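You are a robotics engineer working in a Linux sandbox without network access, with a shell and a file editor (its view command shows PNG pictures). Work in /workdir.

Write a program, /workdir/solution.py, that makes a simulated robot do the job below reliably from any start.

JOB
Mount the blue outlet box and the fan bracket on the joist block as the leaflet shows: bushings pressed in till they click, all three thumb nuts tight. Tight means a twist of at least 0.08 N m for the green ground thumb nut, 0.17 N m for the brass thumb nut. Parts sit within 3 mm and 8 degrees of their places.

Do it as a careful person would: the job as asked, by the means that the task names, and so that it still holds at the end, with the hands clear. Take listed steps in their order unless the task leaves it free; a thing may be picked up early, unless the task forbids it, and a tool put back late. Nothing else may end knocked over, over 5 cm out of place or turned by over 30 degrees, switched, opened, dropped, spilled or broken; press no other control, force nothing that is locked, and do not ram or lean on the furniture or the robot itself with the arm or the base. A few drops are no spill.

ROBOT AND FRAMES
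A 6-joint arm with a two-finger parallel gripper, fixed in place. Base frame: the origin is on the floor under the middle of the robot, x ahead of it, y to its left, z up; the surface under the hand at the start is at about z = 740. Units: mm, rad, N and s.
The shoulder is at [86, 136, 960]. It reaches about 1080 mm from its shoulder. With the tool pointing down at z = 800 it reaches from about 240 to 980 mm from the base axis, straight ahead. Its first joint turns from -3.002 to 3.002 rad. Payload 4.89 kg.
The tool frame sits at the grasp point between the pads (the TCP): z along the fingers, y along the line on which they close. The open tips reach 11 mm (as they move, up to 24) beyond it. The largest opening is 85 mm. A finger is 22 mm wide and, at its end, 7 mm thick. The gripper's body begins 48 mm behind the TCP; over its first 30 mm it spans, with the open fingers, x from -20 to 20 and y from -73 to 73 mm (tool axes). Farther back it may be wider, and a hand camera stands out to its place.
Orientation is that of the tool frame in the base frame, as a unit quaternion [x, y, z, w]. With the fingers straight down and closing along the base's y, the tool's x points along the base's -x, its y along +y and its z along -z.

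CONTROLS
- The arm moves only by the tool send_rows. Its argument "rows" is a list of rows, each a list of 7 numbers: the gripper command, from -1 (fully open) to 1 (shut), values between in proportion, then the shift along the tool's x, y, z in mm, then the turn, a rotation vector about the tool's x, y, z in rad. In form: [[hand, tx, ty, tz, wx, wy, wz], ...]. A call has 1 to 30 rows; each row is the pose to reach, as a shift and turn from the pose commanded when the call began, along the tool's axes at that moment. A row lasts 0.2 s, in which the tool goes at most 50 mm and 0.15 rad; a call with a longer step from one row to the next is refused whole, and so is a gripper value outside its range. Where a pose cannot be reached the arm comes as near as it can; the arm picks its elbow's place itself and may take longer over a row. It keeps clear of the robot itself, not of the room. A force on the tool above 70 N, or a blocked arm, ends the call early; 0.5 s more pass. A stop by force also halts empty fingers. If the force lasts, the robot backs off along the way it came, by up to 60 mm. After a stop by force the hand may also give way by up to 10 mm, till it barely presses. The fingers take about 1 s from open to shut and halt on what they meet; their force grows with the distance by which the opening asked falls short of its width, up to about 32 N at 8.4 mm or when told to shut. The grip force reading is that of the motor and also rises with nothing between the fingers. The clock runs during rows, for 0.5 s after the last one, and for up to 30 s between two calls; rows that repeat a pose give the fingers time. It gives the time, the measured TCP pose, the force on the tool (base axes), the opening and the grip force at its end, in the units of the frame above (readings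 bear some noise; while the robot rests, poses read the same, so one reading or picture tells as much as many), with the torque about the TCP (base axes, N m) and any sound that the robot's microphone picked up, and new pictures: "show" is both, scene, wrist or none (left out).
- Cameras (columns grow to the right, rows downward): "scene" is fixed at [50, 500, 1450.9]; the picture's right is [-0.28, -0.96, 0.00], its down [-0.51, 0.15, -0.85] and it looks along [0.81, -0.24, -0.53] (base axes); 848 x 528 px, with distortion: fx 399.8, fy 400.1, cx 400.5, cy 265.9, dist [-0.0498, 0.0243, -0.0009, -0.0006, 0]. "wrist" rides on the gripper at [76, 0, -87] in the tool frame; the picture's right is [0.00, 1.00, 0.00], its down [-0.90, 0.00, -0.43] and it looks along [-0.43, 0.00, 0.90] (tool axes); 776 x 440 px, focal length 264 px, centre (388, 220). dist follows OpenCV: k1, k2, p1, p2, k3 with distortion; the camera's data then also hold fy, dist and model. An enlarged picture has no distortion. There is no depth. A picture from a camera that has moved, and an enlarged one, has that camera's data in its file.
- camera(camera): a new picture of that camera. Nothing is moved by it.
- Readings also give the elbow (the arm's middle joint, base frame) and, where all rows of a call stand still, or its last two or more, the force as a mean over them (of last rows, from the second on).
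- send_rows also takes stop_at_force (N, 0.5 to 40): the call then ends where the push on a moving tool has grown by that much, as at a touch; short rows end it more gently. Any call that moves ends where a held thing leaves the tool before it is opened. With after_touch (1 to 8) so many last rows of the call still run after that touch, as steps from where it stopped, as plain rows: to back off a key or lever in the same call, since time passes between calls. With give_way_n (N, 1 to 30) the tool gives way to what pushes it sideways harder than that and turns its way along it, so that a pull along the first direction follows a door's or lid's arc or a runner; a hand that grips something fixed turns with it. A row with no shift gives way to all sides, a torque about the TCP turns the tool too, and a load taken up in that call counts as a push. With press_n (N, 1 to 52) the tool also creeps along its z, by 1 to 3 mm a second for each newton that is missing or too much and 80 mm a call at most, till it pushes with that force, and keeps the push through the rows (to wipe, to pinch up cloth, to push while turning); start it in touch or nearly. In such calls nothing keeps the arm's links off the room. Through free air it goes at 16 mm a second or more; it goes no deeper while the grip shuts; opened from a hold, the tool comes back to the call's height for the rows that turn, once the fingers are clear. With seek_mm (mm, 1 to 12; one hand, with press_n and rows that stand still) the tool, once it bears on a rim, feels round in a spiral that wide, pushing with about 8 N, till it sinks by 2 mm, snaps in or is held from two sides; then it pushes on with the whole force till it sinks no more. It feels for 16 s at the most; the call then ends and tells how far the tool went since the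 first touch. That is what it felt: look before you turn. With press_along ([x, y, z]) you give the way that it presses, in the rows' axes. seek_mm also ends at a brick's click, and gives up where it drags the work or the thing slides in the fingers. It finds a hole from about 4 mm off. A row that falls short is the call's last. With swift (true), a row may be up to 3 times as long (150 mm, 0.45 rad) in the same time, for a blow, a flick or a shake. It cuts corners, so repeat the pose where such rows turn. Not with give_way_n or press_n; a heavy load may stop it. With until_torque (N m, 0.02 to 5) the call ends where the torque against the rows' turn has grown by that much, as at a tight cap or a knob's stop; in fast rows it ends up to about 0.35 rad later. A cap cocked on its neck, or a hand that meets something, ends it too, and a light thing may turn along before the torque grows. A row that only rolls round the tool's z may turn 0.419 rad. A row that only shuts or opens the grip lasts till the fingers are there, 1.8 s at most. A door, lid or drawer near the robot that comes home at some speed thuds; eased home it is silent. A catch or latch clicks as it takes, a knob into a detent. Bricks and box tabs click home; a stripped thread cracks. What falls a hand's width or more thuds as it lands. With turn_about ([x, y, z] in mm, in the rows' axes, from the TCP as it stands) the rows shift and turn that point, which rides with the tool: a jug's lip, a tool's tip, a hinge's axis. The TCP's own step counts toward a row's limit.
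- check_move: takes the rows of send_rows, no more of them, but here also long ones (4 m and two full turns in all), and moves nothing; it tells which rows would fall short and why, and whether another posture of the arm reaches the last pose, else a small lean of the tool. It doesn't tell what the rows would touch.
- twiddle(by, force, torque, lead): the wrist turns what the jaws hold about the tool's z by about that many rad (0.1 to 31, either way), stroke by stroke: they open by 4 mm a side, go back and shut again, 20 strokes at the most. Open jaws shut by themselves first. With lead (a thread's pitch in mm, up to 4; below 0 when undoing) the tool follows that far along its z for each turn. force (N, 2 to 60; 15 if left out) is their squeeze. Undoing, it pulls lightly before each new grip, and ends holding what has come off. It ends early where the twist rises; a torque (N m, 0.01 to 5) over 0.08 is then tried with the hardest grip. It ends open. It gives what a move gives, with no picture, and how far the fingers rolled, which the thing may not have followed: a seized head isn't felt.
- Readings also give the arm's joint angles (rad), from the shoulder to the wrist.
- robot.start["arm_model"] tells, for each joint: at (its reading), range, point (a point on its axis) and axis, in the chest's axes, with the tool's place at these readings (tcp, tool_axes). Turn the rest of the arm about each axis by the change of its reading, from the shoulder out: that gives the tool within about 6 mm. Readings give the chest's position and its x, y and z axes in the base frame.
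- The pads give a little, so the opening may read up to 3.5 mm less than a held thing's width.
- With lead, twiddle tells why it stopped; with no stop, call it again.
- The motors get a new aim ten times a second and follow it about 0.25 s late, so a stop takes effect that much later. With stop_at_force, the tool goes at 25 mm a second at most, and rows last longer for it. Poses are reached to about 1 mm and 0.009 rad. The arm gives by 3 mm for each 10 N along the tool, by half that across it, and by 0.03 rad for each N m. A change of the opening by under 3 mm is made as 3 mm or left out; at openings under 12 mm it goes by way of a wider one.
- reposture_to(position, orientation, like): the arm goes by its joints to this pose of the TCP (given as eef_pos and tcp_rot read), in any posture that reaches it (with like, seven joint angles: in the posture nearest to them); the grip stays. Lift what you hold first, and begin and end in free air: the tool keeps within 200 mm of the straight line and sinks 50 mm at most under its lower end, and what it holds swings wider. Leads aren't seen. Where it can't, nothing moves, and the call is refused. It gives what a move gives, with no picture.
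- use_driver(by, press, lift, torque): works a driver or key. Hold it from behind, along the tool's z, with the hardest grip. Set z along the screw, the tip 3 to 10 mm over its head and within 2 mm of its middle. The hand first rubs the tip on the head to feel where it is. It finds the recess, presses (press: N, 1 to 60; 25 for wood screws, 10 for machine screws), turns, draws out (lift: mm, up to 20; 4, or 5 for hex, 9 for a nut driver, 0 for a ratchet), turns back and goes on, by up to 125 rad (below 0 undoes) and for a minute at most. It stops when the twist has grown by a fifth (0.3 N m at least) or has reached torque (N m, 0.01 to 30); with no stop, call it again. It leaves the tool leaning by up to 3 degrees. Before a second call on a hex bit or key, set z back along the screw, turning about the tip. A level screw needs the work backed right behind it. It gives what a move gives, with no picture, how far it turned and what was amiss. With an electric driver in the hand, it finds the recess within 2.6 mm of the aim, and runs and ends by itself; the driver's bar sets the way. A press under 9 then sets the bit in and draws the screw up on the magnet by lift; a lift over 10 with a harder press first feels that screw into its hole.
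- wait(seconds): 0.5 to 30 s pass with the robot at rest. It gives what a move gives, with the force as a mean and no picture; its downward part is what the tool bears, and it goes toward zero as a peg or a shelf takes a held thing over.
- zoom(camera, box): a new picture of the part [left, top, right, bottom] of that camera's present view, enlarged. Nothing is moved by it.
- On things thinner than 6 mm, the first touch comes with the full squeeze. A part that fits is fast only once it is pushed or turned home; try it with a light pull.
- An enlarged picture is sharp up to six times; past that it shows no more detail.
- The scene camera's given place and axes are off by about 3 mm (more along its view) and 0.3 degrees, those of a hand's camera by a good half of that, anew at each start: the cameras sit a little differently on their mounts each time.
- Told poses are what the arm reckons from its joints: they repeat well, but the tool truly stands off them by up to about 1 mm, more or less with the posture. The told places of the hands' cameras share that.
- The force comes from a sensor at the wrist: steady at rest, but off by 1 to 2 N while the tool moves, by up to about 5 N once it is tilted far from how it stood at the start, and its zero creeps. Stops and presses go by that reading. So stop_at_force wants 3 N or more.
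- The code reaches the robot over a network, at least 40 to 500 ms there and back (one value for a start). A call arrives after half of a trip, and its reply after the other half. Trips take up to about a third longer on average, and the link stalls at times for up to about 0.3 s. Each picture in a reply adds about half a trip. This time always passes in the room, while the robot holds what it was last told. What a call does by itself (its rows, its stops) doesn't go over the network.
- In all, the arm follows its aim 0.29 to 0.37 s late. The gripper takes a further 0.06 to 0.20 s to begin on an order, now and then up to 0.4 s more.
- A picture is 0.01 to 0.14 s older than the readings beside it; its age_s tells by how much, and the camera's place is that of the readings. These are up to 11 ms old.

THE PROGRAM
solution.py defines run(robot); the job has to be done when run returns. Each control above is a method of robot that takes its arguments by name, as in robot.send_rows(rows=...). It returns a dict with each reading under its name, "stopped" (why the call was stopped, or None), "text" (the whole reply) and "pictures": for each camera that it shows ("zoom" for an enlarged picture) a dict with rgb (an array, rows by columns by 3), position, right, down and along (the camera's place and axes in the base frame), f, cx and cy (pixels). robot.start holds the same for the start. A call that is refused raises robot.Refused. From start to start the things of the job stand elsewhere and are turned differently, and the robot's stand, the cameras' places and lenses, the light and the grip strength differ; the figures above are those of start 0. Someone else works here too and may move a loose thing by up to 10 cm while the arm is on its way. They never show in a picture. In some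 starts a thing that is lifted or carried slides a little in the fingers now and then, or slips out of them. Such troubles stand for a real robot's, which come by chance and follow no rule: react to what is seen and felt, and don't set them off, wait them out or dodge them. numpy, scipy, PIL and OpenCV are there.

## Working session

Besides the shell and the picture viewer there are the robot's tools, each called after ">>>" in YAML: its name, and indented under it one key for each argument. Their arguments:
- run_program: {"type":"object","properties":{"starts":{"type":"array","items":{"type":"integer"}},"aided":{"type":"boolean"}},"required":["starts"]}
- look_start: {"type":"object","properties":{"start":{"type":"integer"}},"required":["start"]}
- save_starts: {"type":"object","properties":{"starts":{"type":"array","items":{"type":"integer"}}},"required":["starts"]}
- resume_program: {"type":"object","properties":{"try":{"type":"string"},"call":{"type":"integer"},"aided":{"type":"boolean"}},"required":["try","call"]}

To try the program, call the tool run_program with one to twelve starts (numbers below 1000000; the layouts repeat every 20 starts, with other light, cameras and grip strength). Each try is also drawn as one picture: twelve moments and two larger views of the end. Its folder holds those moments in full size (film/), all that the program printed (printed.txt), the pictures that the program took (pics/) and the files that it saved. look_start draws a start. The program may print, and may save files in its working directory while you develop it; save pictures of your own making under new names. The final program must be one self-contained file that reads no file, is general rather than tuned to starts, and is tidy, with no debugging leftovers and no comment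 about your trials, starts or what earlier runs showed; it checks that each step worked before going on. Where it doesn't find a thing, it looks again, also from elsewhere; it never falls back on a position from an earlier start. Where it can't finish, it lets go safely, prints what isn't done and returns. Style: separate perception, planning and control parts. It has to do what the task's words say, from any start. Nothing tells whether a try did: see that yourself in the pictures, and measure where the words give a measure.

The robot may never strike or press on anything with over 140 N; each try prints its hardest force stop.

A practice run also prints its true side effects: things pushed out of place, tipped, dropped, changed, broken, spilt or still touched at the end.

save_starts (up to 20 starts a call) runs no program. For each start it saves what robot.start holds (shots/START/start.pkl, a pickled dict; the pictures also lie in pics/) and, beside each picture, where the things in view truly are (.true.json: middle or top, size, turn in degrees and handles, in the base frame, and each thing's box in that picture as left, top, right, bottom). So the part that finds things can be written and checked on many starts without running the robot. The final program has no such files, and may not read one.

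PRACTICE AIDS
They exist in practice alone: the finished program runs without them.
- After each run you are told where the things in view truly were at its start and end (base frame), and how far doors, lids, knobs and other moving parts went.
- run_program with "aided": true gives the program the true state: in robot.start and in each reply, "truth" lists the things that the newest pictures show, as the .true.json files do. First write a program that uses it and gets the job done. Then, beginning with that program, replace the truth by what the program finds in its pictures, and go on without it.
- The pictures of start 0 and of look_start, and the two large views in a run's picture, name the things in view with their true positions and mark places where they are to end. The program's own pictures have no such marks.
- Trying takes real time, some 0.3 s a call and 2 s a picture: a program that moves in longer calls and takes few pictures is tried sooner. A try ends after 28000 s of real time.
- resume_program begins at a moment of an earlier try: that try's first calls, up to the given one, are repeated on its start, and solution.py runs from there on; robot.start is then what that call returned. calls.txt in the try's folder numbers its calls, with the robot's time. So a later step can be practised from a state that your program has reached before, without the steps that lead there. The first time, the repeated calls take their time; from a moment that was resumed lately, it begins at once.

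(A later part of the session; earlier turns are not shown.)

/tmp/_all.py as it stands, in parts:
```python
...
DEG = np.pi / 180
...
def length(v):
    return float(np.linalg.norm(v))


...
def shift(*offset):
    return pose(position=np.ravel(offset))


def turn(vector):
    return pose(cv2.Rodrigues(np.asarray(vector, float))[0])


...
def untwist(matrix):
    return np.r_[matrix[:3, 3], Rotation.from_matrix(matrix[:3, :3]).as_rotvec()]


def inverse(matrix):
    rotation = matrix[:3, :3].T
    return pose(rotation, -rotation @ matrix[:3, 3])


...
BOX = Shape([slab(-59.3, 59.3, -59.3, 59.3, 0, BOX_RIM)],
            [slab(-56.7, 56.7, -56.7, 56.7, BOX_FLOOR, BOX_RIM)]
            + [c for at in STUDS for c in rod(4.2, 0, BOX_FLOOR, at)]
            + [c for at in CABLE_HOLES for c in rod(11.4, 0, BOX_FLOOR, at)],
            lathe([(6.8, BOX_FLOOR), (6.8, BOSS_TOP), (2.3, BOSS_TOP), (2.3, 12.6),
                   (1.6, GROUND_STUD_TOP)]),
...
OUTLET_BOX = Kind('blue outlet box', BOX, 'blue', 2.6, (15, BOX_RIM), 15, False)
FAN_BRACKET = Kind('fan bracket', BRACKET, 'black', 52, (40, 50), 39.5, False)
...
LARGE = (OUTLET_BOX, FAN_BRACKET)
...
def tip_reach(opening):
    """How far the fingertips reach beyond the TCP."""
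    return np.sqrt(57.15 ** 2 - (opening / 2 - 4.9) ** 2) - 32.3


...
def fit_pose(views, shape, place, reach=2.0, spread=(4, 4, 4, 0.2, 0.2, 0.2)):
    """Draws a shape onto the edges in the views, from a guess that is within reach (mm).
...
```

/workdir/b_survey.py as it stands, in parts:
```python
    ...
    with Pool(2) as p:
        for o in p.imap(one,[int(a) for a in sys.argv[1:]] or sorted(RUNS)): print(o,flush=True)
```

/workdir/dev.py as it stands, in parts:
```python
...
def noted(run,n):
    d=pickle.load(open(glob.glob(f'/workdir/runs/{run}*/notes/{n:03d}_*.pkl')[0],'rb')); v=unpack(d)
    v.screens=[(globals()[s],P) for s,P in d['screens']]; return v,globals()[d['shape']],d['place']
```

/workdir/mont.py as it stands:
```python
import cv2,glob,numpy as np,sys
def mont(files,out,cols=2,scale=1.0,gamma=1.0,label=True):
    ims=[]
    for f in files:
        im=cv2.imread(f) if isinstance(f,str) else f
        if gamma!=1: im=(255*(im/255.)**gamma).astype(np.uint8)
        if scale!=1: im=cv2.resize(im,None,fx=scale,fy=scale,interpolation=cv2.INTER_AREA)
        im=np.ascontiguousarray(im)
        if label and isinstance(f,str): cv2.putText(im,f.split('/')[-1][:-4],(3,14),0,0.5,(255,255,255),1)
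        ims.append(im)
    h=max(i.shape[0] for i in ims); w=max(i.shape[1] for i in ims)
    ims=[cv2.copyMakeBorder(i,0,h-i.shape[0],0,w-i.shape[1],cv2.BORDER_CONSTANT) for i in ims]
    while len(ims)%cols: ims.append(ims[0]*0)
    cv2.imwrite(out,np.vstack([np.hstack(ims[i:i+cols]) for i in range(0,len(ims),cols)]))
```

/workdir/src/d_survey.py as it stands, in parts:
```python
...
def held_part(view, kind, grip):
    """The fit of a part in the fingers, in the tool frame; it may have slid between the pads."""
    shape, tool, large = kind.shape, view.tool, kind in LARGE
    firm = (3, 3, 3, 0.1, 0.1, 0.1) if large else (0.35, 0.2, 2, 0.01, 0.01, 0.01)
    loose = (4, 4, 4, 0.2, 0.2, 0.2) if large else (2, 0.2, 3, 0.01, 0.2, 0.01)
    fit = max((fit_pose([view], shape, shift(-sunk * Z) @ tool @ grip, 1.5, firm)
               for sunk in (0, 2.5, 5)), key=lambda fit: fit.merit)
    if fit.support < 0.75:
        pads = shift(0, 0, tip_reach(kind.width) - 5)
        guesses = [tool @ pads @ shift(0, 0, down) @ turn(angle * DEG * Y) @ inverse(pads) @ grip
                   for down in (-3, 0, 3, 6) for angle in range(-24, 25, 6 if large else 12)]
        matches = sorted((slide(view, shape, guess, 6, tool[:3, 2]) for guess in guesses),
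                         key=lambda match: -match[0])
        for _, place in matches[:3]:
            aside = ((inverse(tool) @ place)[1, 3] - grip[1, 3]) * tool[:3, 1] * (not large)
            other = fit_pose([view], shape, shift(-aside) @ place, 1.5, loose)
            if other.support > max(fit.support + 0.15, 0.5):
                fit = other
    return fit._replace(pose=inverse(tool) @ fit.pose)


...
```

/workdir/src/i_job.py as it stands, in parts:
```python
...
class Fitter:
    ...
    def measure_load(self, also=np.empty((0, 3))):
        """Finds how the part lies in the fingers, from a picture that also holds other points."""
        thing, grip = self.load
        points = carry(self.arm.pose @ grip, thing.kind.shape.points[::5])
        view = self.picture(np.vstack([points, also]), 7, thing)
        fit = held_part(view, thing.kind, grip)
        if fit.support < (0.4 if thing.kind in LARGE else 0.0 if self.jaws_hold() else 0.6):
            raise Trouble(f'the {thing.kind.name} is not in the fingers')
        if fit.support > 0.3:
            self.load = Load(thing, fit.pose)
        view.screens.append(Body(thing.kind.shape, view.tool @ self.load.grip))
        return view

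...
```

```bash
cd /workdir && cat t25.py dev.py nm.py rep.py build.py && cat tails/common.py tails/wrap.py tails/full.py tails/res.py
```

```text
exec(open('/workdir/dev.py').read())
import re,collections
K={'box':OUTLET_BOX,'bracket':FAN_BRACKET,'green':GREEN_NUT,'brass':BRASS_NUT,'bushing':CABLE_BUSHING,'spacer':STEEL_SPACER,'isolator':RUBBER_ISOLATOR,'washer':WIDE_WASHER}
S=collections.defaultdict(list)
for run in ('025_start104','025_start105','025_start109','025_start111'):
    for l in open(f'runs/{run}/printed.txt'):
        if l.startswith('  held'):
            n=int(l.split()[1]); fit,was,rot,free,frot=[np.array(x.split(),float) for x in re.findall(r'\[([^\]]*)\]',l)]
            v,shape,P=noted(run,n); kind=next(k for k in K.values() if k.shape is shape)
            g=inverse(v.tool)@P@turn(-rot*DEG); g[:3,3]=was
            f=held_part(v,kind,g); d=f.pose[:3,3]-was; S[kind.name].append(np.r_[d,f.support])
            if np.abs(d).max()>0.8: print(run,n,kind.name,d,f'{f.support:.2f}')
            for dz in (3,6):
                f2=held_part(v,kind,shift(v.tool[:3,:3].T@Z*dz)@g); e=f2.pose[:3,3]-f.pose[:3,3]
                if np.abs(e).max()>0.9: print('   slid',dz,run,n,kind.name,e,f'{f2.support:.2f} vs {f.support:.2f}')
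for k in S: A=np.array(S[k]); print(k,len(A),np.median(A,0),A.std(0))
import glob,pickle,json,sys,time
_src=''.join(open(f).read() for f in sorted(glob.glob('/workdir/src/[a-y]_*.py')))
open('/tmp/_all.py','w').write(_src)
exec(compile(_src,'/tmp/_all.py','exec'))
from mont import mont
np.set_printoptions(precision=2,suppress=True,linewidth=200)
def overlay(view,bodies,gamma=0.75,crop=None):
    im=(255*(view.rgb[:,:,::-1]/255.)**gamma).astype('u1').copy()
    for shape,place in bodies:
        p,t=visible_edges(view,shape,place)
        if not len(p): continue
        px,n=draw_edges(view,place,p,t); o,w=find_edges(view,px,n,3)
        for q,ww,oo in zip(px,w,o): cv2.circle(im,tuple(int(x) for x in np.round(q*16)),20,(0,255,255) if ww>0.2 and abs(oo)<1.5 else (255,0,255),-1,cv2.LINE_AA,4)
    if crop:
        c=view.project(carry(bodies[0][1],bodies[0][0].middle)); x=int(np.clip(c[0]-crop/2,0,im.shape[1]-crop)); im=im[:,x:x+crop]
    return im
def curve_report(views,shape,place,reach=5):
    """per-curve offsets"""
    for piece in shape.solids+shape.cuts+shape.inserts:
        for k,(pts,tan) in enumerate(piece.curves(shape.step/2)):
            if not len(pts): continue
            ok0=np.abs(shape.distance(pts))<0.31
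            A=[];b=[]
            if isinstance(piece,Cone): d1=np.cross(tan,Z); d2=np.tile(Z,(len(pts),1))
            elif abs(tan[0,2])>0.9: d1=np.tile(X,(len(pts),1)); d2=np.tile(Y,(len(pts),1))
            else: d1=np.cross(tan,Z); d2=np.tile(Z,(len(pts),1))
            for v in views:
                s=ok0&~shape.hides(pts,carry(inverse(place),v.eye))&v.holds(v.project(carry(place,pts)),4)
                if not s.any(): continue
                o,w,own,_=edge_equations(v,place,pts[s],tan[s],reach)
                cols=[(own[:,:3]*d1[s]).sum(1),(own[:,:3]*d2[s]).sum(1)]
                if isinstance(piece,Cone): cols+=[own[:,0],own[:,1]] if (piece.x or piece.y) else []
                A.append(np.array(cols).T*np.sqrt(w)[:,None]); b.append(o*np.sqrt(w))
            if not A: continue
            A=np.vstack(A);b=np.concatenate(b); n=(np.abs(A).sum(1)>0).sum()
            if n<6: continue
            x=np.linalg.solve(A.T@A+np.eye(A.shape[1]),A.T@b)
            desc=f"circle@{piece.x},{piece.y} r={(piece.r0,piece.r1)[k]} z={(piece.z0,piece.z1)[k]}" if isinstance(piece,Cone) else f"line {pts.mean(0)} n{d1[0]}"
            print('  ',desc,'->',x,f'n={n}/{len(b)}')
def fit_dims(views,build,dims,place,lens=False,reaches=(12,10,8,6,4,4,3,3,3),corr=np.eye(4),level=False,fixed=()):
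    names=[n for n in dims if n not in fixed]; dims=dict(dims); d0=dict(dims)
    for reach in reaches:
        shape=build(**dims); alt=[build(**{**dims,n:dims[n]+0.001}) for n in names]
        K=12+len(names); M=np.diag(np.r_[1e-3*np.ones(3),[1e9 if level else 1]*2,1,([.25]*3+[1/0.004**2]*3 if lens else [1e12]*6),0.3*np.ones(len(names))]); b=np.zeros(K); rms=[]
        for v in views:
            eye=carry(inverse(place),v.eye)
            def allp(s):
                L=[l for pc in s.solids+s.inserts for l in pc.outline(eye,s.step)]+[c for pc in s.solids+s.cuts+s.inserts for c in pc.curves(s.step)]
                return np.vstack([l[0] for l in L]),np.vstack([l[1] for l in L])
            p,t=allp(shape); s=shape.on_surface(p)&~shape.hides(p,eye)&v.holds(v.project(carry(place,p)),4)
            o,w,own,ln=edge_equations(v,place,p[s],t[s],reach)
            cols=[]
            for a in alt:
                q=allp(a)[0]
                cols.append((own[:,:3]*(q[s]-p[s])).sum(1)/0.001 if len(q)==len(p) else 0*o)
            J=np.c_[own,ln,np.array(cols).T]; M+=J.T*w@J; b+=J.T*w@o; rms.append(np.sqrt((w*o*o).sum()/w.sum()))
        x=np.linalg.solve(M,b); place=place@twist(x[:6])
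        if lens:
            corr=corr@twist(x[6:12])
            for v in views: v.pose=v.told@corr
        for n,dx in zip(names,x[12:]): dims[n]+=dx
    print({k:round(float(v),2) for k,v in dims.items()},'rms',np.array(rms),'pose',untwist(place)*[1,1,1,1e3,1e3,1e3])
    return dims,place,corr
def unpack(d):
    v=View.__new__(View); v.rgb=d['rgb'].astype(np.float32); v.tool=d['tool']; v.pose=d['pose']; v.f=d['f']; v.centre=d['centre']
    v.size=np.array(v.rgb.shape[1::-1]); v.screens=[]; v.slopes={}; v.hand=Body(fingers(round(d['opening'])),v.tool); return v
KN={'ball seat bracket':FAN_BRACKET,'blue outlet box':OUTLET_BOX,'brass thumb nut':BRASS_NUT,'cable bushing':CABLE_BUSHING,'green ground thumb nut':GREEN_NUT,'rubber isolator':RUBBER_ISOLATOR,'steel spacer':STEEL_SPACER,'wide washer':WIDE_WASHER}
def truth(s):
    th={}
    for c in ('scene','wrist'):
        for t in json.load(open(f'/workdir/shots/{s%20}/pics/000_{c}.true.json'))['things']:
            if t['name'] in KN: th[(t['name'],tuple(t['centre']))]=t
    return [Thing(KN[t['name']],shift(t['centre'])@turn(t['yaw']*DEG*Z)@shift(-KN[t['name']].shape.middle)) for t in th.values()]
def noted(run,n):
    d=pickle.load(open(glob.glob(f'/workdir/runs/{run}*/notes/{n:03d}_*.pkl')[0],'rb')); v=unpack(d)
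    v.screens=[(globals()[s],P) for s,P in d['screens']]; return v,globals()[d['shape']],d['place']
import sys,glob,cv2
from mont import mont
fs=[f for n in sys.argv[2:] for f in glob.glob(f'runs/{sys.argv[1]}*/notes/{int(n):03d}_*.jpg')]
mont(fs,'/tmp/m.png',2 if len(fs)<=4 else 3,0.9 if len(fs)<=4 else 0.65)
"""short report of runs: python3 rep.py 017"""
import sys,glob,re
for d in sorted(glob.glob(f'/workdir/runs/{sys.argv[1]}*')):
    L=open(d+'/printed.txt').read().split('\n'); print('##',d.split('/')[-1]); step=''
    for l in L:
        if l.startswith('====='): step=l[6:]
        if re.search(r'Trying|Looking|Stopped|All parts|ALL DONE|Error|could not|set_down|scan [2-9]|left|thud|crack|blocked',l) and 'twiddle' not in l or 'crack' in l: print('  ',step,'|',l.strip()[:230])
    print('  ',[l for l in L if l.startswith('## saved')][-1:])
"""python3 build.py [tail.py]: solution.py from src/, with a dev tail in place of src/z_run.py"""
import glob,sys
src=''.join(open(f).read() for f in sorted(glob.glob('/workdir/src/[a-y]_*.py')))
if len(sys.argv)>1: src+='\n\n'+open('/workdir/tails/common.py').read()+open('/workdir/tails/wrap.py').read()+open('/workdir/tails/'+sys.argv[1]).read()
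else: src+=open('/workdir/src/z_run.py').read()
compile(src,'solution.py','exec')
open('/workdir/solution.py','w').write(src)
print(len(src.splitlines()),'lines')
import pickle, time, os, traceback
np.set_printoptions(precision=2,suppress=True,linewidth=200)
class Spy:
    def __init__(s,r,n=0):
        s.r=r; s.start=r.start; s.Refused=r.Refused; s.n=n; s.pics=0; s.loud=False
    def __getattr__(s,name):
        f=getattr(s.r,name)
        def call(**k):
            out=f(**k); s.n+=1
            if name in('zoom','camera'): s.pics+=1
            elif s.loud or out.get('stopped') or name!='send_rows' or 'heard' in out['text'].lower():
                extra=[l for l in out['text'].split('\n') if not l.startswith(('time_s','eef_pos','tcp_rot','force:','torque:','opening','finger_force','joint','elbow','chest'))]
                print(f"   [{s.n}] {name}",{a:b for a,b in k.items() if a!='rows'},len(k.get('rows',())),'p',out['eef_pos'],'F',out['force'],'T',out['torque'],'o',out['opening'],out['finger_force'],' | '.join(e[:110] for e in extra))
            return out
        return call
def pack(v): return dict(rgb=v.rgb.astype('u1'),tool=v.tool,pose=v.pose,f=v.f,centre=v.centre,opening=v.opening)
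_init=View.__init__
def _init2(self,picture,tcp,mount,opening):
    _init(self,picture,tcp,mount,opening); self.opening=opening
View.__init__=_init2
KINDS={k.name:k for k in LARGE+SMALL}
def unpack(d):
    v=View.__new__(View); v.rgb=d['rgb'].astype(np.float32); v.tool=d['tool']; v.pose=d['pose']; v.f=d['f']; v.centre=d['centre']; v.opening=d['opening']
    v.size=np.array(v.rgb.shape[1::-1]); v.screens=[]; v.slopes={}; v.hand=Body(fingers(round(d['opening'])),v.tool); return v
def save(F,spy,name,**more):
    B=F.bench; T=lambda L:[(t.kind.name,t.pose,t.sureness) for t in L]
    if not os.path.exists('base.pkl'): pickle.dump(dict(start=spy.start,wide=[pack(v) for v in F.wide_views],room=B.room,heights=B.heights),open('base.pkl','wb'))
    pickle.dump(dict(mount=F.arm.mount,block=B.block,grey=B.grey,loose=T(B.loose),mounted=T(B.mounted),aim=F.arm.aim,asked=F.arm.asked,n=spy.n,
        load=F.load and (B.loose.index(F.load.thing),F.load.grip),**more),open(f'state_{name}.pkl','wb'))
    print(f'## saved {name} at call {spy.n}, pics {spy.pics}, t={F.arm.reply["time_s"]}')
def restore(robot,folder,name):
    b=pickle.load(open(f'/workdir/runs/{folder}/base.pkl','rb')); s=pickle.load(open(f'/workdir/runs/{folder}/state_{name}.pkl','rb'))
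    spy=Spy(robot,s['n']); spy.start=b['start']; F=Fitter(spy); F.arm.reply=robot.start
    F.arm.mount,F.arm.aim,F.arm.asked=s['mount'],s['aim'],s['asked']; F.bench=B=Bench(s['block']); B.grey,B.room,B.heights=s['grey'],b['room'],b.get('heights')
    F.planner=Planner(F.kinematics,B); F.wide_views=[unpack(d) for d in b['wide']]
    B.loose,B.mounted=([Thing(KINDS[n],p,u) for n,p,u in s[k]] for k in('loose','mounted'))
    if s['load']: F.load=Load(B.loose[s['load'][0]],s['load'][1])
    return F,spy,s
def brief(P): return f"{P[:3,3].round(2)} T{tilt_of(P)/DEG:.1f} Y{heading(P[:3,0])/DEG:.1f}"
NOTE=[0]
def note(tag,view,shape,place):
    """saves an overlay and the view"""
    im=(255*(view.rgb[:,:,::-1]/255.)**0.75).astype('u1').copy(); p,t=visible_edges(view,shape,place)
    if len(p):
        px,n=draw_edges(view,place,p,t); o,w=find_edges(view,px,n,4)
        for q,ww,oo in zip(px,w,o): cv2.circle(im,tuple(int(x) for x in np.round(q*16)),20,(0,255,255) if ww>0.2 and abs(oo)<2 else (255,0,255),-1,cv2.LINE_AA,4)
    NOTE[0]+=1; os.makedirs('notes',exist_ok=True); name=f'notes/{NOTE[0]:03d}_{tag}'
    cv2.imwrite(name+'.jpg',im)
    names={id(v):k for k,v in globals().items() if isinstance(v,Shape)}
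    pickle.dump(dict(pack(view),place=place,shape=names[id(shape)],screens=[(names[id(s)],P) for s,P in view.screens]),open(name+'.pkl','wb'))
    return NOTE[0]
def short(kind): return kind.name.split()[-1] if 'nut' not in kind.name else kind.name.split()[0]
_tri=triangulate
def triangulate(views,kind,guesses,bench):
    t=_tri(views,kind,guesses,bench)
    print('  inspect',[note('inspect_'+short(kind),v,kind.shape,t.pose) for v in views],kind.name,t.middle.round(1),brief(t.pose),f'sure {t.sureness:.2f} hover {bench.hover(carry(t.pose,kind.shape.points)):.1f}','guesses',[round(tilt_of(g)/DEG) for g in guesses]); return t
_held=held_part
def held_part(view,kind,grip):
    f=_held(view,kind,grip); free=inverse(view.tool)@fit_pose([view],kind.shape,view.tool@f.pose,1.0).pose
    print('  held',note('held_'+short(kind),view,kind.shape,view.tool@f.pose),f.pose[:3,3],'was',grip[:3,3],'rot',untwist(inverse(grip)@f.pose)[3:]/DEG,f'sup {f.support:.2f}','free',free[:3,3],untwist(inverse(grip)@free)[3:]/DEG,'open',view.opening); return f
_cands=candidates
def candidates(views,kind,bench):
    for t in _cands(views,kind,bench):
        print('  cand',t.kind.name,t.middle.round(),f'T{tilt_of(t.pose)/DEG:.0f} {t.sureness:.2f}'); yield t
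_cal=calibrate
def calibrate(views,shape,place):
    m,p=_cal(views,shape,place); print('  calib',untwist(inverse(CAMERA_MOUNT)@m)*[1,1,1,1e3,1e3,1e3],brief(p),np.array([support_of(v,shape,p) for v in views]))
    return m,p
_lt=Fitter.look_twice
def _look_twice(F,*a,**k): F.last_views=_lt(F,*a,**k); return F.last_views
Fitter.look_twice=_look_twice
_cp=Fitter.check_placed
def _check_placed(F,step):
    thing,seat,_=F.placed; m=_cp(F,step); P=seat if m is None else seat@m; shape=step.kind.shape
    print('  check',[note('check_'+short(thing.kind),v,shape,P) for v in F.last_views],'NONE' if m is None else brief(m),f'sup {fit_pose(F.last_views,shape,P,1.0).support:.2f}','in block',(inverse(F.bench.block)@P)[:3,3])
    return m
Fitter.check_placed=_check_placed
_fb=Fitter.follow_block
def _follow_block(F):
    old=F.bench.block; _fb(F); B=F.bench
    for v in F.last_views: v.screens=[t.body for t in B.mounted]
    print('  block',[note('block',v,BLOCK,B.block) for v in F.last_views],brief(inverse(old)@B.block),f'sup {fit_pose(F.last_views,BLOCK,B.block,1.0).support:.2f}','box',B.mounted and brief(inverse(B.block)@B.mounted[0].pose))
Fitter.follow_block=_follow_block
_drift=drift_of
def drift_of(view,body):
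    d=_drift(view,body); P=body.pose if d is None else shift(d)@body.pose; print('  drift',note('drift',view,body.shape,P),d,f'sup {support_of(view,body.shape,P):.2f}'); return d
_ho=Fitter.height_over_seat
def _height(F):
    h=_ho(F); seat=F.placed.seat
    if abs(h-_height.last)>0.01: print(f'  height {h:.2f} lateral',((F.arm.pose@F.load.grip)-seat)[:2,3])
    _height.last=h; return h
_height.last=0; Fitter.height_over_seat=_height

def wrap_method(name,before=None,after=None):
    old=getattr(Fitter,name)
    def new(F,*a,**k):
        if before: before(F,*a,**k)
        out=old(F,*a,**k)
        if after: after(F,out,*a,**k)
        return out
    setattr(Fitter,name,new)
T0=time.time(); COUNT={'scan':0}
def _scanned(F,out,*a,**k):
    COUNT['scan']+=1; pickle.dump(dict(wide=[pack(v) for v in out[0]],close=[pack(v) for v in out[1]],args=(a,k)),open(f"scan{COUNT['scan']}.pkl",'wb')); print('  scan',COUNT['scan'],a,k)
wrap_method('scan',after=_scanned)
wrap_method('survey',after=lambda F,out:save(F,F.arm.robot,'survey'))
wrap_method('carry_out',before=lambda F,step:print('=====',len(F.bench.mounted),step.kind.name,f'real {time.time()-T0:.0f}s'),after=lambda F,out,step:save(F,F.arm.robot,f'step{len(F.bench.mounted)-1}'))
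wrap_method('set_down',before=lambda F:print('  set_down',F.arm.robot.n),after=lambda F,out:print('  set down done',F.arm.robot.n))
_grasp=Planner.grasp
def _grasp2(P,thing,seats):
    g=_grasp(P,thing,seats); print(f'  grasp lean {g.lean/DEG:.0f} tilt {tilt_of(-g.tool)/DEG:.0f} facing {heading(-g.tool[:3,0])/DEG:.0f} open {g.opening} at',g.tool[:3,3]); return g
Planner.grasp=_grasp2
def go_on(F):
    for step in STEPS[len(F.bench.mounted):]: F.carry_out(step)
    F.stand_back(); print('ALL DONE')


def run0(robot):
    fitter, left = Fitter(robot), list(STEPS)
    try:
        fitter.get_ready()
        while left:
            fitter.carry_out(left[0])
            left.pop(0)
        print('All parts are mounted; the bushings have clicked and the nuts are tight.')
    except Trouble as trouble:
        print(f'Stopped: {trouble}. Not mounted: ' + ', '.join(step.kind.name for step in left) + '.')
    try:
        if fitter.planner:
            fitter.stand_back()
    except Trouble as trouble:
        print(f'The hand could not stand back: {trouble}.')

def run(robot):
    run0(Spy(robot))
def run(robot):
    F,spy,s=restore(robot,'017_start40','step11'); go_on(F)
```

```bash
cd /workdir && grep -n -A45 "===== 0" runs/026_start104/printed.txt | cut -c1-260 | head -80
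```

```text
30:===== 0 blue outlet box real 333s
31-  block [27, 28] [-0.17  0.01  0.  ] T0.0 Y-0.0 sup 0.89 box []
32-  inspect [29, 30] blue outlet box [702.5  64.5 768.3] [702.48  64.49 749.53] T0.0 Y2.4 sure 0.83 hover 0.4 guesses [0, 0]
33-  grasp lean 0 tilt 0 facing 2 open 20.6 at [700.01 122.43 789.27]
34-  held 31 [ -0.58 -57.62  39.26] was [ -0.26 -58.    40.07] rot [0.73 0.44 0.03] sup 0.87 free [ -0.58 -57.61  39.24] [0.75 0.44 0.03] open 2.9
35-  held 32 [  0.84 -57.51  43.4 ] was [ -0.58 -57.62  39.26] rot [ 0.03 -0.18 -0.15] sup 0.40 free [  0.85 -57.53  43.42] [ 0.02 -0.17 -0.16] open 2.9
36-Trying again: the blue outlet box is not in the fingers.
37-  held 33 [  0.79 -57.09  44.33] was [ -0.58 -57.62  39.26] rot [ 0.61 -0.11 -0.08] sup 0.45 free [  0.78 -57.12  44.46] [ 0.59 -0.1  -0.1 ] open 3.2
38-  drift 34 [-0.07 -0.24  0.  ] sup 0.74
39-  height 67.02 lateral [-1.21  0.3 ]
40-   [123] send_rows {'stop_at_force': 6} 30 p [598.3, -131.8, 902.2] F [-3.1, -0.3, -1.0] T [0.15, 0.12, -0.04] o 3.2 33.9 stopped in row 5: the force on the tool changed by as much as was asked; the commanded pose now lies on the ro
41-  height 63.62 lateral [-0.93  0.1 ]
42-  height 65.74 lateral [ 0.88 -0.58]
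43-   [126] send_rows {'stop_at_force': 6} 30 p [600.0, -132.3, 899.0] F [-5.4, -0.3, -0.4] T [0.1, 0.22, -0.07] o 3.2 34.3 stopped in row 6: the force on the tool changed by as much as was asked; the commanded pose now lies on the ro
44-  height 60.64 lateral [ 1.58 -0.59]
45-  height 64.67 lateral [ 2.27 -0.36]
46-   [128] send_rows {'stop_at_force': 6} 30 p [600.3, -131.8, 899.5] F [-3.8, 0.0, -1.9] T [0.15, 0.16, -0.06] o 3.2 34.4 stopped in row 5: the force on the tool changed by as much as was asked; the commanded pose now lies on the ro
47-  height 61.26 lateral [ 2.34 -0.17]
48-  height 65.36 lateral [ 1.21 -0.78]
49-   [132] send_rows {'stop_at_force': 6} 15 p [599.0, -132.1, 850.7] F [-0.4, 3.2, -0.4] T [0.18, -0.11, -0.13] o 3.2 34.3 stopped in row 8: the force on the tool changed by as much as was asked; the commanded pose now lies on the ro
50-  height 12.69 lateral [ 0.98 -0.65]
51-  height 64.14 lateral [ 1.38 -1.89]
52-   [135] send_rows {'stop_at_force': 6} 15 p [599.8, -133.3, 853.5] F [0.3, 3.5, 0.5] T [0.22, 0.07, -0.15] o 3.2 33.8 stopped in row 7: the force on the tool changed by as much as was asked; the commanded pose now lies on the ro
53-  height 15.26 lateral [ 1.58 -1.67]
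54-  height 64.90 lateral [ 2.35 -1.75]
55-   [137] send_rows {'stop_at_force': 6} 30 p [601.3, -132.5, 897.7] F [-2.5, -0.4, -0.1] T [0.15, 0.23, -0.06] o 3.2 34.3 stopped in row 6: the force on the tool changed by as much as was asked; the commanded pose now lies on the ro
56-  height 59.70 lateral [ 2.47 -1.05]
57-  height 65.46 lateral [2.56 0.42]
58-   [140] send_rows {'stop_at_force': 6} 15 p [600.9, -131.2, 851.1] F [-1.5, -0.3, 0.7] T [0.1, -0.06, -0.08] o 3.2 34.6 stopped in row 9: the force on the tool changed by as much as was asked; the commanded pose now lies on the ro
59-  height 12.97 lateral [2.68 0.34]
60-  height 65.27 lateral [0.9  0.94]
61-   [143] send_rows {'stop_at_force': 6} 15 p [599.6, -131.1, 850.9] F [0.0, -0.2, -0.4] T [0.07, 0.0, -0.01] o 3.2 34.1 stopped in row 9: the force on the tool changed by as much as was asked; the commanded pose now lies on the ro
62-  height 12.66 lateral [1.7  0.52]
63-  height 64.89 lateral [ 0.52 -1.15]
64-   [146] send_rows {'stop_at_force': 6} 15 p [598.8, -132.4, 850.9] F [0.0, 0.4, -0.9] T [0.11, 0.0, -0.01] o 3.2 34.8 stopped in row 8: the force on the tool changed by as much as was asked; the commanded pose now lies on the ro
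65-  height 12.89 lateral [ 0.81 -0.95]
66-  height 64.54 lateral [ 0.58 -2.19]
67-   [149] send_rows {'stop_at_force': 6} 15 p [599.1, -133.1, 851.9] F [0.0, 3.5, -0.7] T [0.13, -0.02, -0.12] o 3.2 34.8 stopped in row 8: the force on the tool changed by as much as was asked; the commanded pose now lies on the ro
68-  height 13.77 lateral [ 1.   -1.56]
69-  height 64.46 lateral [ 2.52 -2.58]
70-   [152] send_rows {'stop_at_force': 6} 15 p [601.0, -133.8, 853.1] F [-0.7, 3.3, -0.7] T [0.2, -0.05, -0.13] o 3.2 34.7 stopped in row 7: the force on the tool changed by as much as was asked; the commanded pose now lies on the ro
71-  height 14.86 lateral [ 2.78 -2.17]
72-  height 66.09 lateral [ 2.61 -1.95]
73-   [155] send_rows {'stop_at_force': 6} 16 p [600.6, -132.9, 850.6] F [-0.4, 0.6, 0.7] T [0.06, -0.09, -0.06] o 3.2 34.3 stopped in row 9: the force on the tool changed by as much as was asked; the commanded pose now lies on the ro
74-  height 12.71 lateral [ 2.58 -1.53]
75-Trying again: the blue outlet box does not go onto its place.
```

```bash
cd /workdir && sed -n 75,110p runs/026_start104/printed.txt | cut -c1-220 | grep -v "send_rows\|height"; cat > t26.py <<'EOF'
exec(open('/workdir/dev.py').read())
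for n in (31,32,33,35):
    v,shape,P=noted('026_start104',n)
    g=inverse(v.tool)@P; g[:3,3]=[-0.58,-57.62,39.26]
    print(n)
    for sunk in np.arange(0,24,2.5):
        t=time.time(); f=fit_pose([v],shape,shift(-sunk*Z)@v.tool@g,1.5,(3,3,3,0.1,0.1,0.1))
        print('  ',sunk,(inverse(v.tool)@f.pose)[:3,3],f'{f.support:.2f} {f.merit:.0f} {time.time()-t:.2f}s')
EOF
python3 t26.py
```

```text
Trying again: the blue outlet box does not go onto its place.
  held 35 [  1.09 -56.81  48.85] was [  0.79 -57.09  44.33] rot [ 0.29  0.63 -0.09] sup 0.48 free [  1.09 -56.8   48.82] [ 0.31  0.63 -0.09] open 3.2
  drift 36 [ 0.04 -0.79  0.  ] sup 0.81
31
   0.0 [ -0.58 -57.61  39.24] 0.87 163 0.22s
   2.5 [ -0.86 -57.24  40.74] 0.66 90 0.24s
   5.0 [ -0.94 -57.64  41.39] 0.63 73 0.19s
   7.5 [ -1.53 -57.85  45.57] 0.40 -18 0.18s
   10.0 [ -1.98 -57.31  49.97] 0.36 -34 0.24s
   12.5 [ -2.37 -56.92  52.39] 0.42 -14 0.19s
   15.0 [ -2.58 -56.89  54.36] 0.40 -20 0.23s
   17.5 [ -0.4  -56.84  57.53] 0.32 -58 0.18s
   20.0 [ -0.51 -56.85  57.7 ] 0.32 -56 0.21s
   22.5 [  0.56 -56.81  61.19] 0.31 -63 0.27s
32
   0.0 [ -0.19 -57.32  39.44] 0.29 -65 0.33s
   2.5 [ -0.24 -57.37  41.93] 0.29 -64 0.18s
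   5.0 [  0.84 -57.5   43.39] 0.40 -19 0.18s
   7.5 [  0.48 -57.11  47.15] 0.49 16 0.19s
   10.0 [  0.34 -56.99  49.01] 0.50 21 0.19s
   12.5 [  0.18 -57.02  51.93] 0.66 94 0.21s
   15.0 [ -0.   -56.89  53.96] 0.85 173 0.19s
   17.5 [ -0.01 -56.92  54.03] 0.85 173 0.21s
   20.0 [ -0.23 -56.75  55.72] 0.63 81 0.20s
   22.5 [ -1.06 -56.79  60.82] 0.44 -5 0.20s
33
   0.0 [ -0.35 -57.28  40.03] 0.31 -57 0.26s
   2.5 [ -0.38 -57.39  41.73] 0.32 -53 0.18s
   5.0 [  0.83 -57.11  44.58] 0.39 -24 0.33s
   7.5 [  0.49 -57.03  47.69] 0.49 17 0.36s
   10.0 [  0.39 -57.01  48.72] 0.49 19 0.17s
   12.5 [  0.12 -56.95  52.37] 0.65 86 0.19s
   15.0 [ -0.02 -56.81  54.37] 0.83 166 0.16s
   17.5 [ -0.03 -56.83  54.41] 0.83 167 0.20s
   20.0 [ -0.28 -56.83  56.09] 0.64 82 0.13s
   22.5 [ -1.09 -56.75  61.27] 0.43 -10 0.17s
35
   0.0 [ -0.56 -57.11  37.96] 0.31 -59 0.19s
   2.5 [  0.16 -57.    42.24] 0.32 -55 0.16s
   5.0 [ -0.4  -56.95  44.17] 0.33 -50 0.18s
   7.5 [ -0.2  -56.9   46.54] 0.33 -53 0.21s
   10.0 [  1.06 -56.78  48.85] 0.48 13 0.18s
   12.5 [  0.67 -56.7   53.48] 0.56 50 0.20s
   15.0 [  0.75 -56.67  53.8 ] 0.63 79 0.20s
   17.5 [  0.63 -56.47  55.6 ] 0.82 162 0.18s
   20.0 [  0.31 -56.65  56.52] 0.75 132 0.18s
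   22.5 [  0.31 -56.7   58.18] 0.59 60 0.19s
```

```bash
cd /workdir && python3 - <<'EOF'
import re,glob,numpy as np
for d in sorted(glob.glob('runs/02[3-9]*')+glob.glob('runs/01[5-9]*')):
    try: L=open(d+'/printed.txt').read().split('\n')
    except: continue
    out=[];step='';n=0
    for l in L:
        if l.startswith('====='): step=l[6:30]
        if l.startswith('  held'):
            n+=1
            try: a=[np.array(x.split(),float) for x in re.findall(r'\[([^\]]*)\]',l)]
            except: continue
            if len(a)>1 and abs(a[0][2]-a[1][2])>1.6: out.append((step,(a[0]-a[1]).round(1).tolist()))
    print(d,n,out)
EOF
```

```text
runs/015_start21 0 []
runs/016_start21 0 []
runs/017_start40 26 []
runs/017_start44 28 []
runs/017_start45 10 []
runs/017_start49 30 []
runs/018_start21 0 []
runs/019_start40 2 []
runs/023_start71 0 []
runs/024_start64 0 []
runs/024_start71 0 []
runs/025_start104 8 []
runs/025_start105 29 [('8 fan bracket real 1264s', [-0.4, 0.1, 2.7])]
runs/025_start109 30 []
runs/025_start111 27 []
runs/026_start102 27 []
runs/026_start104 32 [('0 blue outlet box real 3', [1.4, 0.1, 4.1]), ('0 blue outlet box real 3', [1.4, 0.5, 5.1]), ('0 blue outlet box real 3', [0.3, 0.3, 4.5]), ('0 blue outlet box real 3', [-0.0, 0.0, 6.0]), ('2 cable bushing real 135', [-0.2, 0.0, -3.2])]
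runs/026_start106 27 []
runs/026_start117 29 [('7 rubber isolator real 1', [-0.6, 0.0, 1.9])]
```

```bash
cd /workdir && python3 - <<'EOF'
import re
p='src/d_survey.py'; s=open(p).read()
s=s.replace("""               for sunk in (0, 2.5, 5)), key=lambda fit: fit.merit)""","""               for sunk in np.arange(0, kind.band[1] - kind.tips + 1, 2.5)), key=lambda fit: fit.merit)""")
open(p,'w').write(s)
p='src/i_job.py'; s=open(p).read()
s=s.replace("if fit.support < (0.4 if thing.kind in LARGE","if fit.support < (0.55 if thing.kind in LARGE")
open(p,'w').write(s)
p='t25.py'; s=open(p).read()
s=s.replace("('025_start104','025_start105','025_start109','025_start111')","sys.argv[1:]").replace("for dz in (3,6):","for dz in (3,6,9) if kind.band[1]-kind.tips>9 else (3,6):")
open(p,'w').write(s)
EOF
nproc; for r in 025_start105 025_start109 025_start111 026_start102 026_start104 026_start106 026_start117; do (OMP_NUM_THREADS=1 python3 t25.py $r > /tmp/t25_$r.txt 2>&1 &) ; done; sleep 200; tail -n 40 /tmp/t25_*.txt | grep -v "^[a-z ]* [0-9]* \["
```

```text
2
==> /tmp/t25_025_start105.txt <==

==> /tmp/t25_025_start109.txt <==

==> /tmp/t25_025_start111.txt <==

==> /tmp/t25_026_start102.txt <==

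==> /tmp/t25_026_start104.txt <==

==> /tmp/t25_026_start106.txt <==

==> /tmp/t25_026_start117.txt <==
```

```bash
cd /workdir && sleep 150; ps aux | grep t25 | head; tail -n 40 /tmp/t25_*.txt | grep -v "^[a-z ]* [0-9]* \["
```

```text
agent     5653  0.0  0.0   4320  2680 ?        S    07:38   0:00 grep t25
==> /tmp/t25_025_start105.txt <==
   slid 3 025_start105 83 rubber isolator [-1.19  0.02  1.53] 0.64 vs 0.66
   slid 6 025_start105 83 rubber isolator [-0.89  0.01  1.15] 0.66 vs 0.66
   slid 3 025_start105 86 rubber isolator [-1.87  0.05  2.82] 0.45 vs 0.41
   slid 6 025_start105 86 rubber isolator [-1.38 -0.    1.98] 0.49 vs 0.41
025_start105 97 fan bracket [-0.18  0.2   2.58] 0.62

==> /tmp/t25_025_start109.txt <==
   slid 3 025_start109 58 cable bushing [ 0.3   0.   -1.01] 0.53 vs 0.47
   slid 6 025_start109 58 cable bushing [ 0.35  0.   -1.04] 0.53 vs 0.47
   slid 9 025_start109 65 steel spacer [-0.28  0.09  1.11] 0.71 vs 0.77

==> /tmp/t25_025_start111.txt <==
025_start111 45 cable bushing [-0.03  0.07 -0.98] 0.53
025_start111 80 rubber isolator [-0.77  0.    1.02] 0.42

==> /tmp/t25_026_start102.txt <==
   slid 6 026_start102 96 rubber isolator [-0.   -0.02 -3.24] 0.03 vs 0.02

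==> /tmp/t25_026_start104.txt <==
026_start104 31 blue outlet box [-0.32  0.38 -0.81] 0.87
026_start104 32 blue outlet box [ 0.57  0.68 14.8 ] 0.85
   slid 9 026_start104 32 blue outlet box [ 0.18 -0.01 -2.25] 0.66 vs 0.85
026_start104 33 blue outlet box [ 0.55  0.79 15.16] 0.83
   slid 9 026_start104 33 blue outlet box [ 0.15 -0.13 -2.02] 0.64 vs 0.83
026_start104 35 blue outlet box [-0.37  0.48 11.94] 0.77
026_start104 42 blue outlet box [-0.04  0.04  6.03] 0.81
   slid 3 026_start104 50 green ground thumb nut [-0.82  0.    1.55] 0.71 vs 0.71
   slid 6 026_start104 50 green ground thumb nut [-0.66  0.01  1.23] 0.75 vs 0.71
   slid 9 026_start104 50 green ground thumb nut [-0.5   0.02  0.91] 0.74 vs 0.71
   slid 6 026_start104 62 cable bushing [ 0.35 -0.02 -1.01] 0.51 vs 0.46
026_start104 63 cable bushing [-0.23  0.02 -3.22] 0.52
   slid 9 026_start104 80 steel spacer [-0.25  0.09  1.03] 0.76 vs 0.80
026_start104 146 brass thumb nut [ 0.04  0.07 -0.87] 0.58

==> /tmp/t25_026_start106.txt <==
   slid 6 026_start106 58 cable bushing [-0.96 -0.    1.62] 0.55 vs 0.64
026_start106 133 brass thumb nut [ 0.03  0.04 -1.01] 0.59

==> /tmp/t25_026_start117.txt <==
   slid 6 026_start117 51 cable bushing [-1.13  0.02  1.41] 0.54 vs 0.55
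   slid 3 026_start117 90 rubber isolator [-0.69 -0.02  1.09] 0.70 vs 0.65
026_start117 93 rubber isolator [-0.32  0.05  0.84] 0.65
026_start117 102 rubber isolator [-0.62  0.05  1.95] 0.63
   slid 3 026_start117 102 rubber isolator [-0.66  0.02  1.  ] 0.63 vs 0.63
026_start117 105 rubber isolator [-0.2   0.06  0.9 ] 0.69
```

```bash
cd /workdir && grep -h "^fan\|^blue" /tmp/t25_*.txt; grep -h -A1 "held" runs/02[56]*/printed.txt | grep "open 5[0-9]" | cut -c1-140
```

```text
blue outlet box 2 [-0.05  0.24 -0.39  0.82] [0.11 0.11 0.16 0.01]
fan bracket 2 [0.1  0.07 1.18 0.69] [0.28 0.13 1.4  0.06]
blue outlet box 2 [-0.12 -0.18 -0.04  0.78] [0.16 0.27 0.11 0.02]
fan bracket 2 [-0.2  -0.06  0.06  0.74] [0.23 0.03 0.12 0.02]
blue outlet box 2 [ 0.26  0.27 -0.25  0.8 ] [0.2  0.21 0.19 0.  ]
fan bracket 2 [ 0.06  0.01 -0.08  0.75] [0.01 0.01 0.1  0.  ]
blue outlet box 2 [-0.1   0.16 -0.06  0.83] [0.09 0.13 0.21 0.01]
fan bracket 2 [-0.03 -0.03  0.04  0.79] [0.04 0.02 0.   0.03]
blue outlet box 6 [0.03 0.43 8.98 0.84] [0.37 0.37 6.72 0.03]
fan bracket 2 [ 0.12  0.01 -0.21  0.8 ] [0.11 0.05 0.28 0.  ]
blue outlet box 2 [-0.07 -0.16 -0.25  0.84] [0.04 0.31 0.39 0.01]
fan bracket 2 [-0.07 -0.    0.07  0.78] [0.   0.04 0.12 0.01]
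blue outlet box 2 [ 0.25  0.29 -0.25  0.82] [0.24 0.23 0.18 0.02]
fan bracket 2 [ 0.08  0.03 -0.08  0.77] [0.06 0.08 0.04 0.02]
  held 96 [-0.25 -0.05 60.03] was [-0.64  0.   60.29] rot [-0.    0.07  0.14] sup 0.75 free [-0.25 -0.05 60.02] [-0.    0.08  0.14] open 52.
  held 97 [-0.66  0.02 62.74] was [-0.25 -0.05 60.03] rot [ 0.06 -0.67 -3.89] sup 0.75 free [-0.65 -0.01 62.71] [ 0.03 -0.67 -3.92] open 51.
  held 99 [-0.41 -0.09 60.1 ] was [ 0.    0.   59.94] rot [ 0.05  0.04 -0.11] sup 0.77 free [-0.42 -0.09 60.11] [ 0.05  0.04 -0.11] open 52.
  held 100 [-0.35 -0.12 59.99] was [-0.41 -0.09 60.1 ] rot [ 0.01 -0.   -0.02] sup 0.71 free [-0.35 -0.12 59.99] [ 0.01 -0.   -0.02] open 52
  held 90 [ 0.37  0.02 59.47] was [ 0.29  0.   59.67] rot [ 0.05 -0.1   0.15] sup 0.74 free [ 0.37  0.02 59.46] [ 0.05 -0.1   0.15] open 52.
  held 91 [ 0.43  0.02 59.47] was [ 0.37  0.02 59.47] rot [ 0.06  0.07 -0.09] sup 0.75 free [ 0.44  0.02 59.47] [ 0.06  0.07 -0.09] open 52.
  held 114 [-0.71 -0.02 60.51] was [-0.64  0.   60.46] rot [ 0.08 -0.03  0.15] sup 0.81 free [-0.7  -0.01 60.48] [ 0.09 -0.03  0.15] open 52
  held 115 [-0.7  -0.07 60.55] was [-0.71 -0.02 60.51] rot [-0.04  0.03 -0.11] sup 0.76 free [-0.7  -0.07 60.55] [-0.04  0.03 -0.11] open 52
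  held 119 [ 0.43  0.06 59.97] was [ 0.19 -0.   60.46] rot [-0.07  0.03  0.08] sup 0.80 free [ 0.43  0.06 59.97] [-0.07  0.04  0.08] open 52
  held 120 [ 0.44  0.02 60.04] was [ 0.43  0.06 59.97] rot [-0.    0.02 -0.08] sup 0.79 free [ 0.45  0.02 60.02] [ 0.    0.02 -0.07] open 52
  held 106 [ 0.73  0.04 61.29] was [ 0.8   0.   61.34] rot [-0.03 -0.03 -0.03] sup 0.77 free [ 0.73  0.04 61.29] [-0.03 -0.03 -0.03] open 52
  held 107 [ 0.68 -0.01 61.44] was [ 0.73  0.04 61.29] rot [-0.06  0.   -0.12] sup 0.79 free [ 0.67 -0.01 61.44] [-0.06  0.   -0.12] open 52
  held 114 [ 1.01  0.11 62.76] was [ 0.98 -0.   62.8 ] rot [-0.24  0.08  0.01] sup 0.79 free [ 1.01  0.11 62.74] [-0.25  0.08  0.01] open 52
  held 115 [ 1.15  0.06 62.64] was [ 1.01  0.11 62.76] rot [-0.1   0.03 -0.01] sup 0.75 free [ 1.16  0.05 62.62] [-0.1   0.03 -0.02] open 52
```

```bash
cd /workdir && python3 nm.py 025_start105 96 97
```

```text
(no output)
```

View /tmp/m.png

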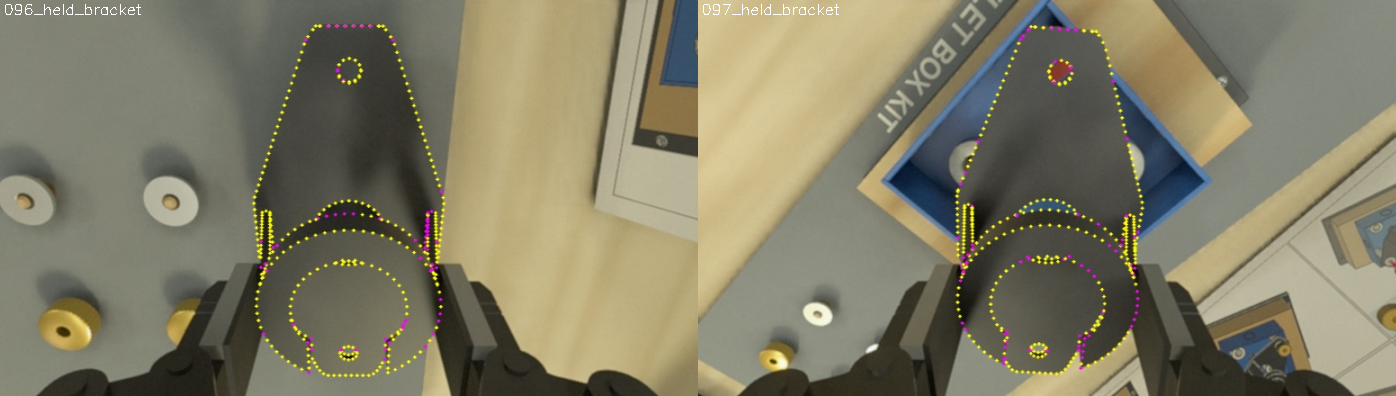

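```bash
cd /workdir && cat > t26.py <<'EOF'
exec(open('/workdir/dev.py').read())
rng=np.random.default_rng(0)
for run,n in (('025_start105',97),('025_start109',100),('026_start106',107),('026_start104',31),('026_start102',115)):
    v,shape,P=noted(run,n); kind=OUTLET_BOX if shape is BOX else FAN_BRACKET
    g=inverse(v.tool)@P
    for k in range(6):
        pads=shift(0,0,tip_reach(kind.width)-5)
        dz=rng.uniform(0,kind.band[1]-kind.tips-3); ry=rng.normal()*4; rz=rng.normal()*4*(kind is FAN_BRACKET); rx=rng.normal()*1
        g0=shift(0,0,-dz)@pads@turn(np.array([rx,ry,rz])*DEG)@inverse(pads)@g
        t=time.time(); f=held_part(v,kind,g0); e=untwist(inverse(g)@f.pose)
        print(run,n,f'dz {dz:.1f} r {rx:.1f} {ry:.1f} {rz:.1f} ->',e[:3],e[3:]/DEG,f'{f.support:.2f} {time.time()-t:.1f}s', 'BAD'*(length(e[:3])>0.7 or length(e[3:])>0.7*DEG))
EOF
python3 t26.py
```

```text
025_start105 97 dz 4.8 r 0.1 -0.5 2.6 -> [-0.03 -0.03  0.07] [-0.03 -0.   -0.04] 0.75 2.9s 
025_start105 97 dz 6.1 r 0.9 1.4 5.2 -> [-0.08 -0.04  0.12] [-0.03  0.03 -0.06] 0.76 1.1s 
025_start105 97 dz 4.1 r 0.0 -5.1 -2.5 -> [ 0.26  0.06 -0.17] [ 0.06 -0.15  0.18] 0.65 2.8s 
025_start105 97 dz 6.4 r -0.7 -0.9 -5.0 -> [-0.07  0.23  0.05] [0.28 0.05 1.68] 0.59 2.8s BAD
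025_start105 97 dz 6.5 r 1.0 -1.3 1.6 -> [-0.   -0.03  0.02] [-0.04 -0.   -0.04] 0.75 2.8s 
025_start105 97 dz 0.2 r 0.4 5.5 -2.7 -> [-0.01 -0.02  0.02] [-0.03 -0.   -0.03] 0.75 2.8s 
025_start109 100 dz 4.6 r -0.9 0.4 -3.0 -> [-0.    0.01 -0.  ] [0.01 0.   0.02] 0.71 2.8s 
025_start109 100 dz 5.1 r -0.2 0.9 -4.0 -> [-0.03  0.05  0.06] [0.07 0.   0.12] 0.71 2.7s 
025_start109 100 dz 1.0 r 0.4 2.2 0.9 -> [-0. -0. -0.] [-0.  0. -0.] 0.71 2.7s 
025_start109 100 dz 3.6 r 1.5 -0.5 3.1 -> [ 0.02 -0.01 -0.04] [-0.   -0.01 -0.01] 0.72 2.7s 
025_start109 100 dz 4.3 r 0.8 6.1 5.4 -> [-3.04  0.38  0.99] [ 0.44  3.1  -3.05] 0.32 2.8s BAD
025_start109 100 dz 2.9 r 2.0 -1.3 5.8 -> [-0.02 -0.03  0.02] [-0.03  0.   -0.11] 0.72 2.7s 
026_start106 107 dz 0.6 r -1.2 5.3 1.4 -> [-0. -0.  0.] [ 0. -0. -0.] 0.79 2.8s 
026_start106 107 dz 6.6 r 0.4 2.6 -5.2 -> [-0.3   0.32  0.31] [0.41 0.17 4.21] 0.48 2.8s BAD
026_start106 107 dz 3.4 r -0.7 2.8 -4.7 -> [-0.36  0.12  0.13] [0.15 0.33 0.77] 0.60 2.8s BAD
026_start106 107 dz 3.0 r -0.5 -4.7 7.0 -> [ 0.29 -0.64 -0.15] [-0.72 -0.23 -4.48] 0.45 2.7s BAD
026_start106 107 dz 2.2 r 1.3 -1.0 6.3 -> [-0.24 -0.47  0.31] [-0.54  0.1  -4.47] 0.50 2.8s BAD
026_start106 107 dz 2.7 r 0.7 -8.8 0.2 -> [ 0. -0. -0.] [-0. -0. -0.] 0.79 2.7s 
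026_start104 31 dz 8.6 r -1.3 -2.5 0.0 -> [-0.04  0.22  0.34] [ 0.27 -0.03  0.05] 0.86 1.6s 
026_start104 31 dz 18.5 r 2.0 3.7 0.0 -> [-0.52  0.02  0.03] [-0.02  3.54  0.04] 0.56 2.7s BAD
026_start104 31 dz 10.3 r -1.1 -2.5 -0.0 -> [-0.02  0.1   0.16] [ 0.13 -0.02  0.02] 0.86 1.6s 
026_start104 31 dz 13.9 r 1.3 2.5 0.0 -> [ 0.01 -0.04 -0.07] [-0.05  0.01 -0.  ] 0.87 1.5s 
026_start104 31 dz 18.1 r 1.6 6.8 -0.0 -> [-0.58 -0.1   0.33] [-0.23  3.57  0.04] 0.56 2.7s BAD
026_start104 31 dz 19.1 r 1.0 -2.9 0.0 -> [-0.18 -0.23  1.66] [-0.39 -0.14  0.01] 0.65 2.7s BAD
026_start102 115 dz 6.7 r -1.4 -2.3 -5.4 -> [-0.05  0.12  0.05] [0.17 0.03 0.68] 0.65 2.7s 
026_start102 115 dz 6.0 r -1.1 4.0 -0.7 -> [-0.05  0.01  0.05] [0.01 0.02 0.  ] 0.77 1.0s 
026_start102 115 dz 3.3 r 0.6 -5.1 -2.9 -> [-0.01  0.01  0.01] [-0.01  0.01  0.01] 0.78 2.7s 
026_start102 115 dz 4.6 r 0.1 1.5 -2.3 -> [-0.    0.   -0.02] [0.   0.01 0.  ] 0.77 1.0s 
026_start102 115 dz 5.7 r -0.8 0.8 2.8 -> [-0.01 -0.   -0.04] [-0.    0.03 -0.  ] 0.76 1.0s 
026_start102 115 dz 6.3 r 1.2 2.9 3.4 -> [-0.02 -0.01 -0.  ] [-0.    0.01 -0.01] 0.76 1.0s 
```

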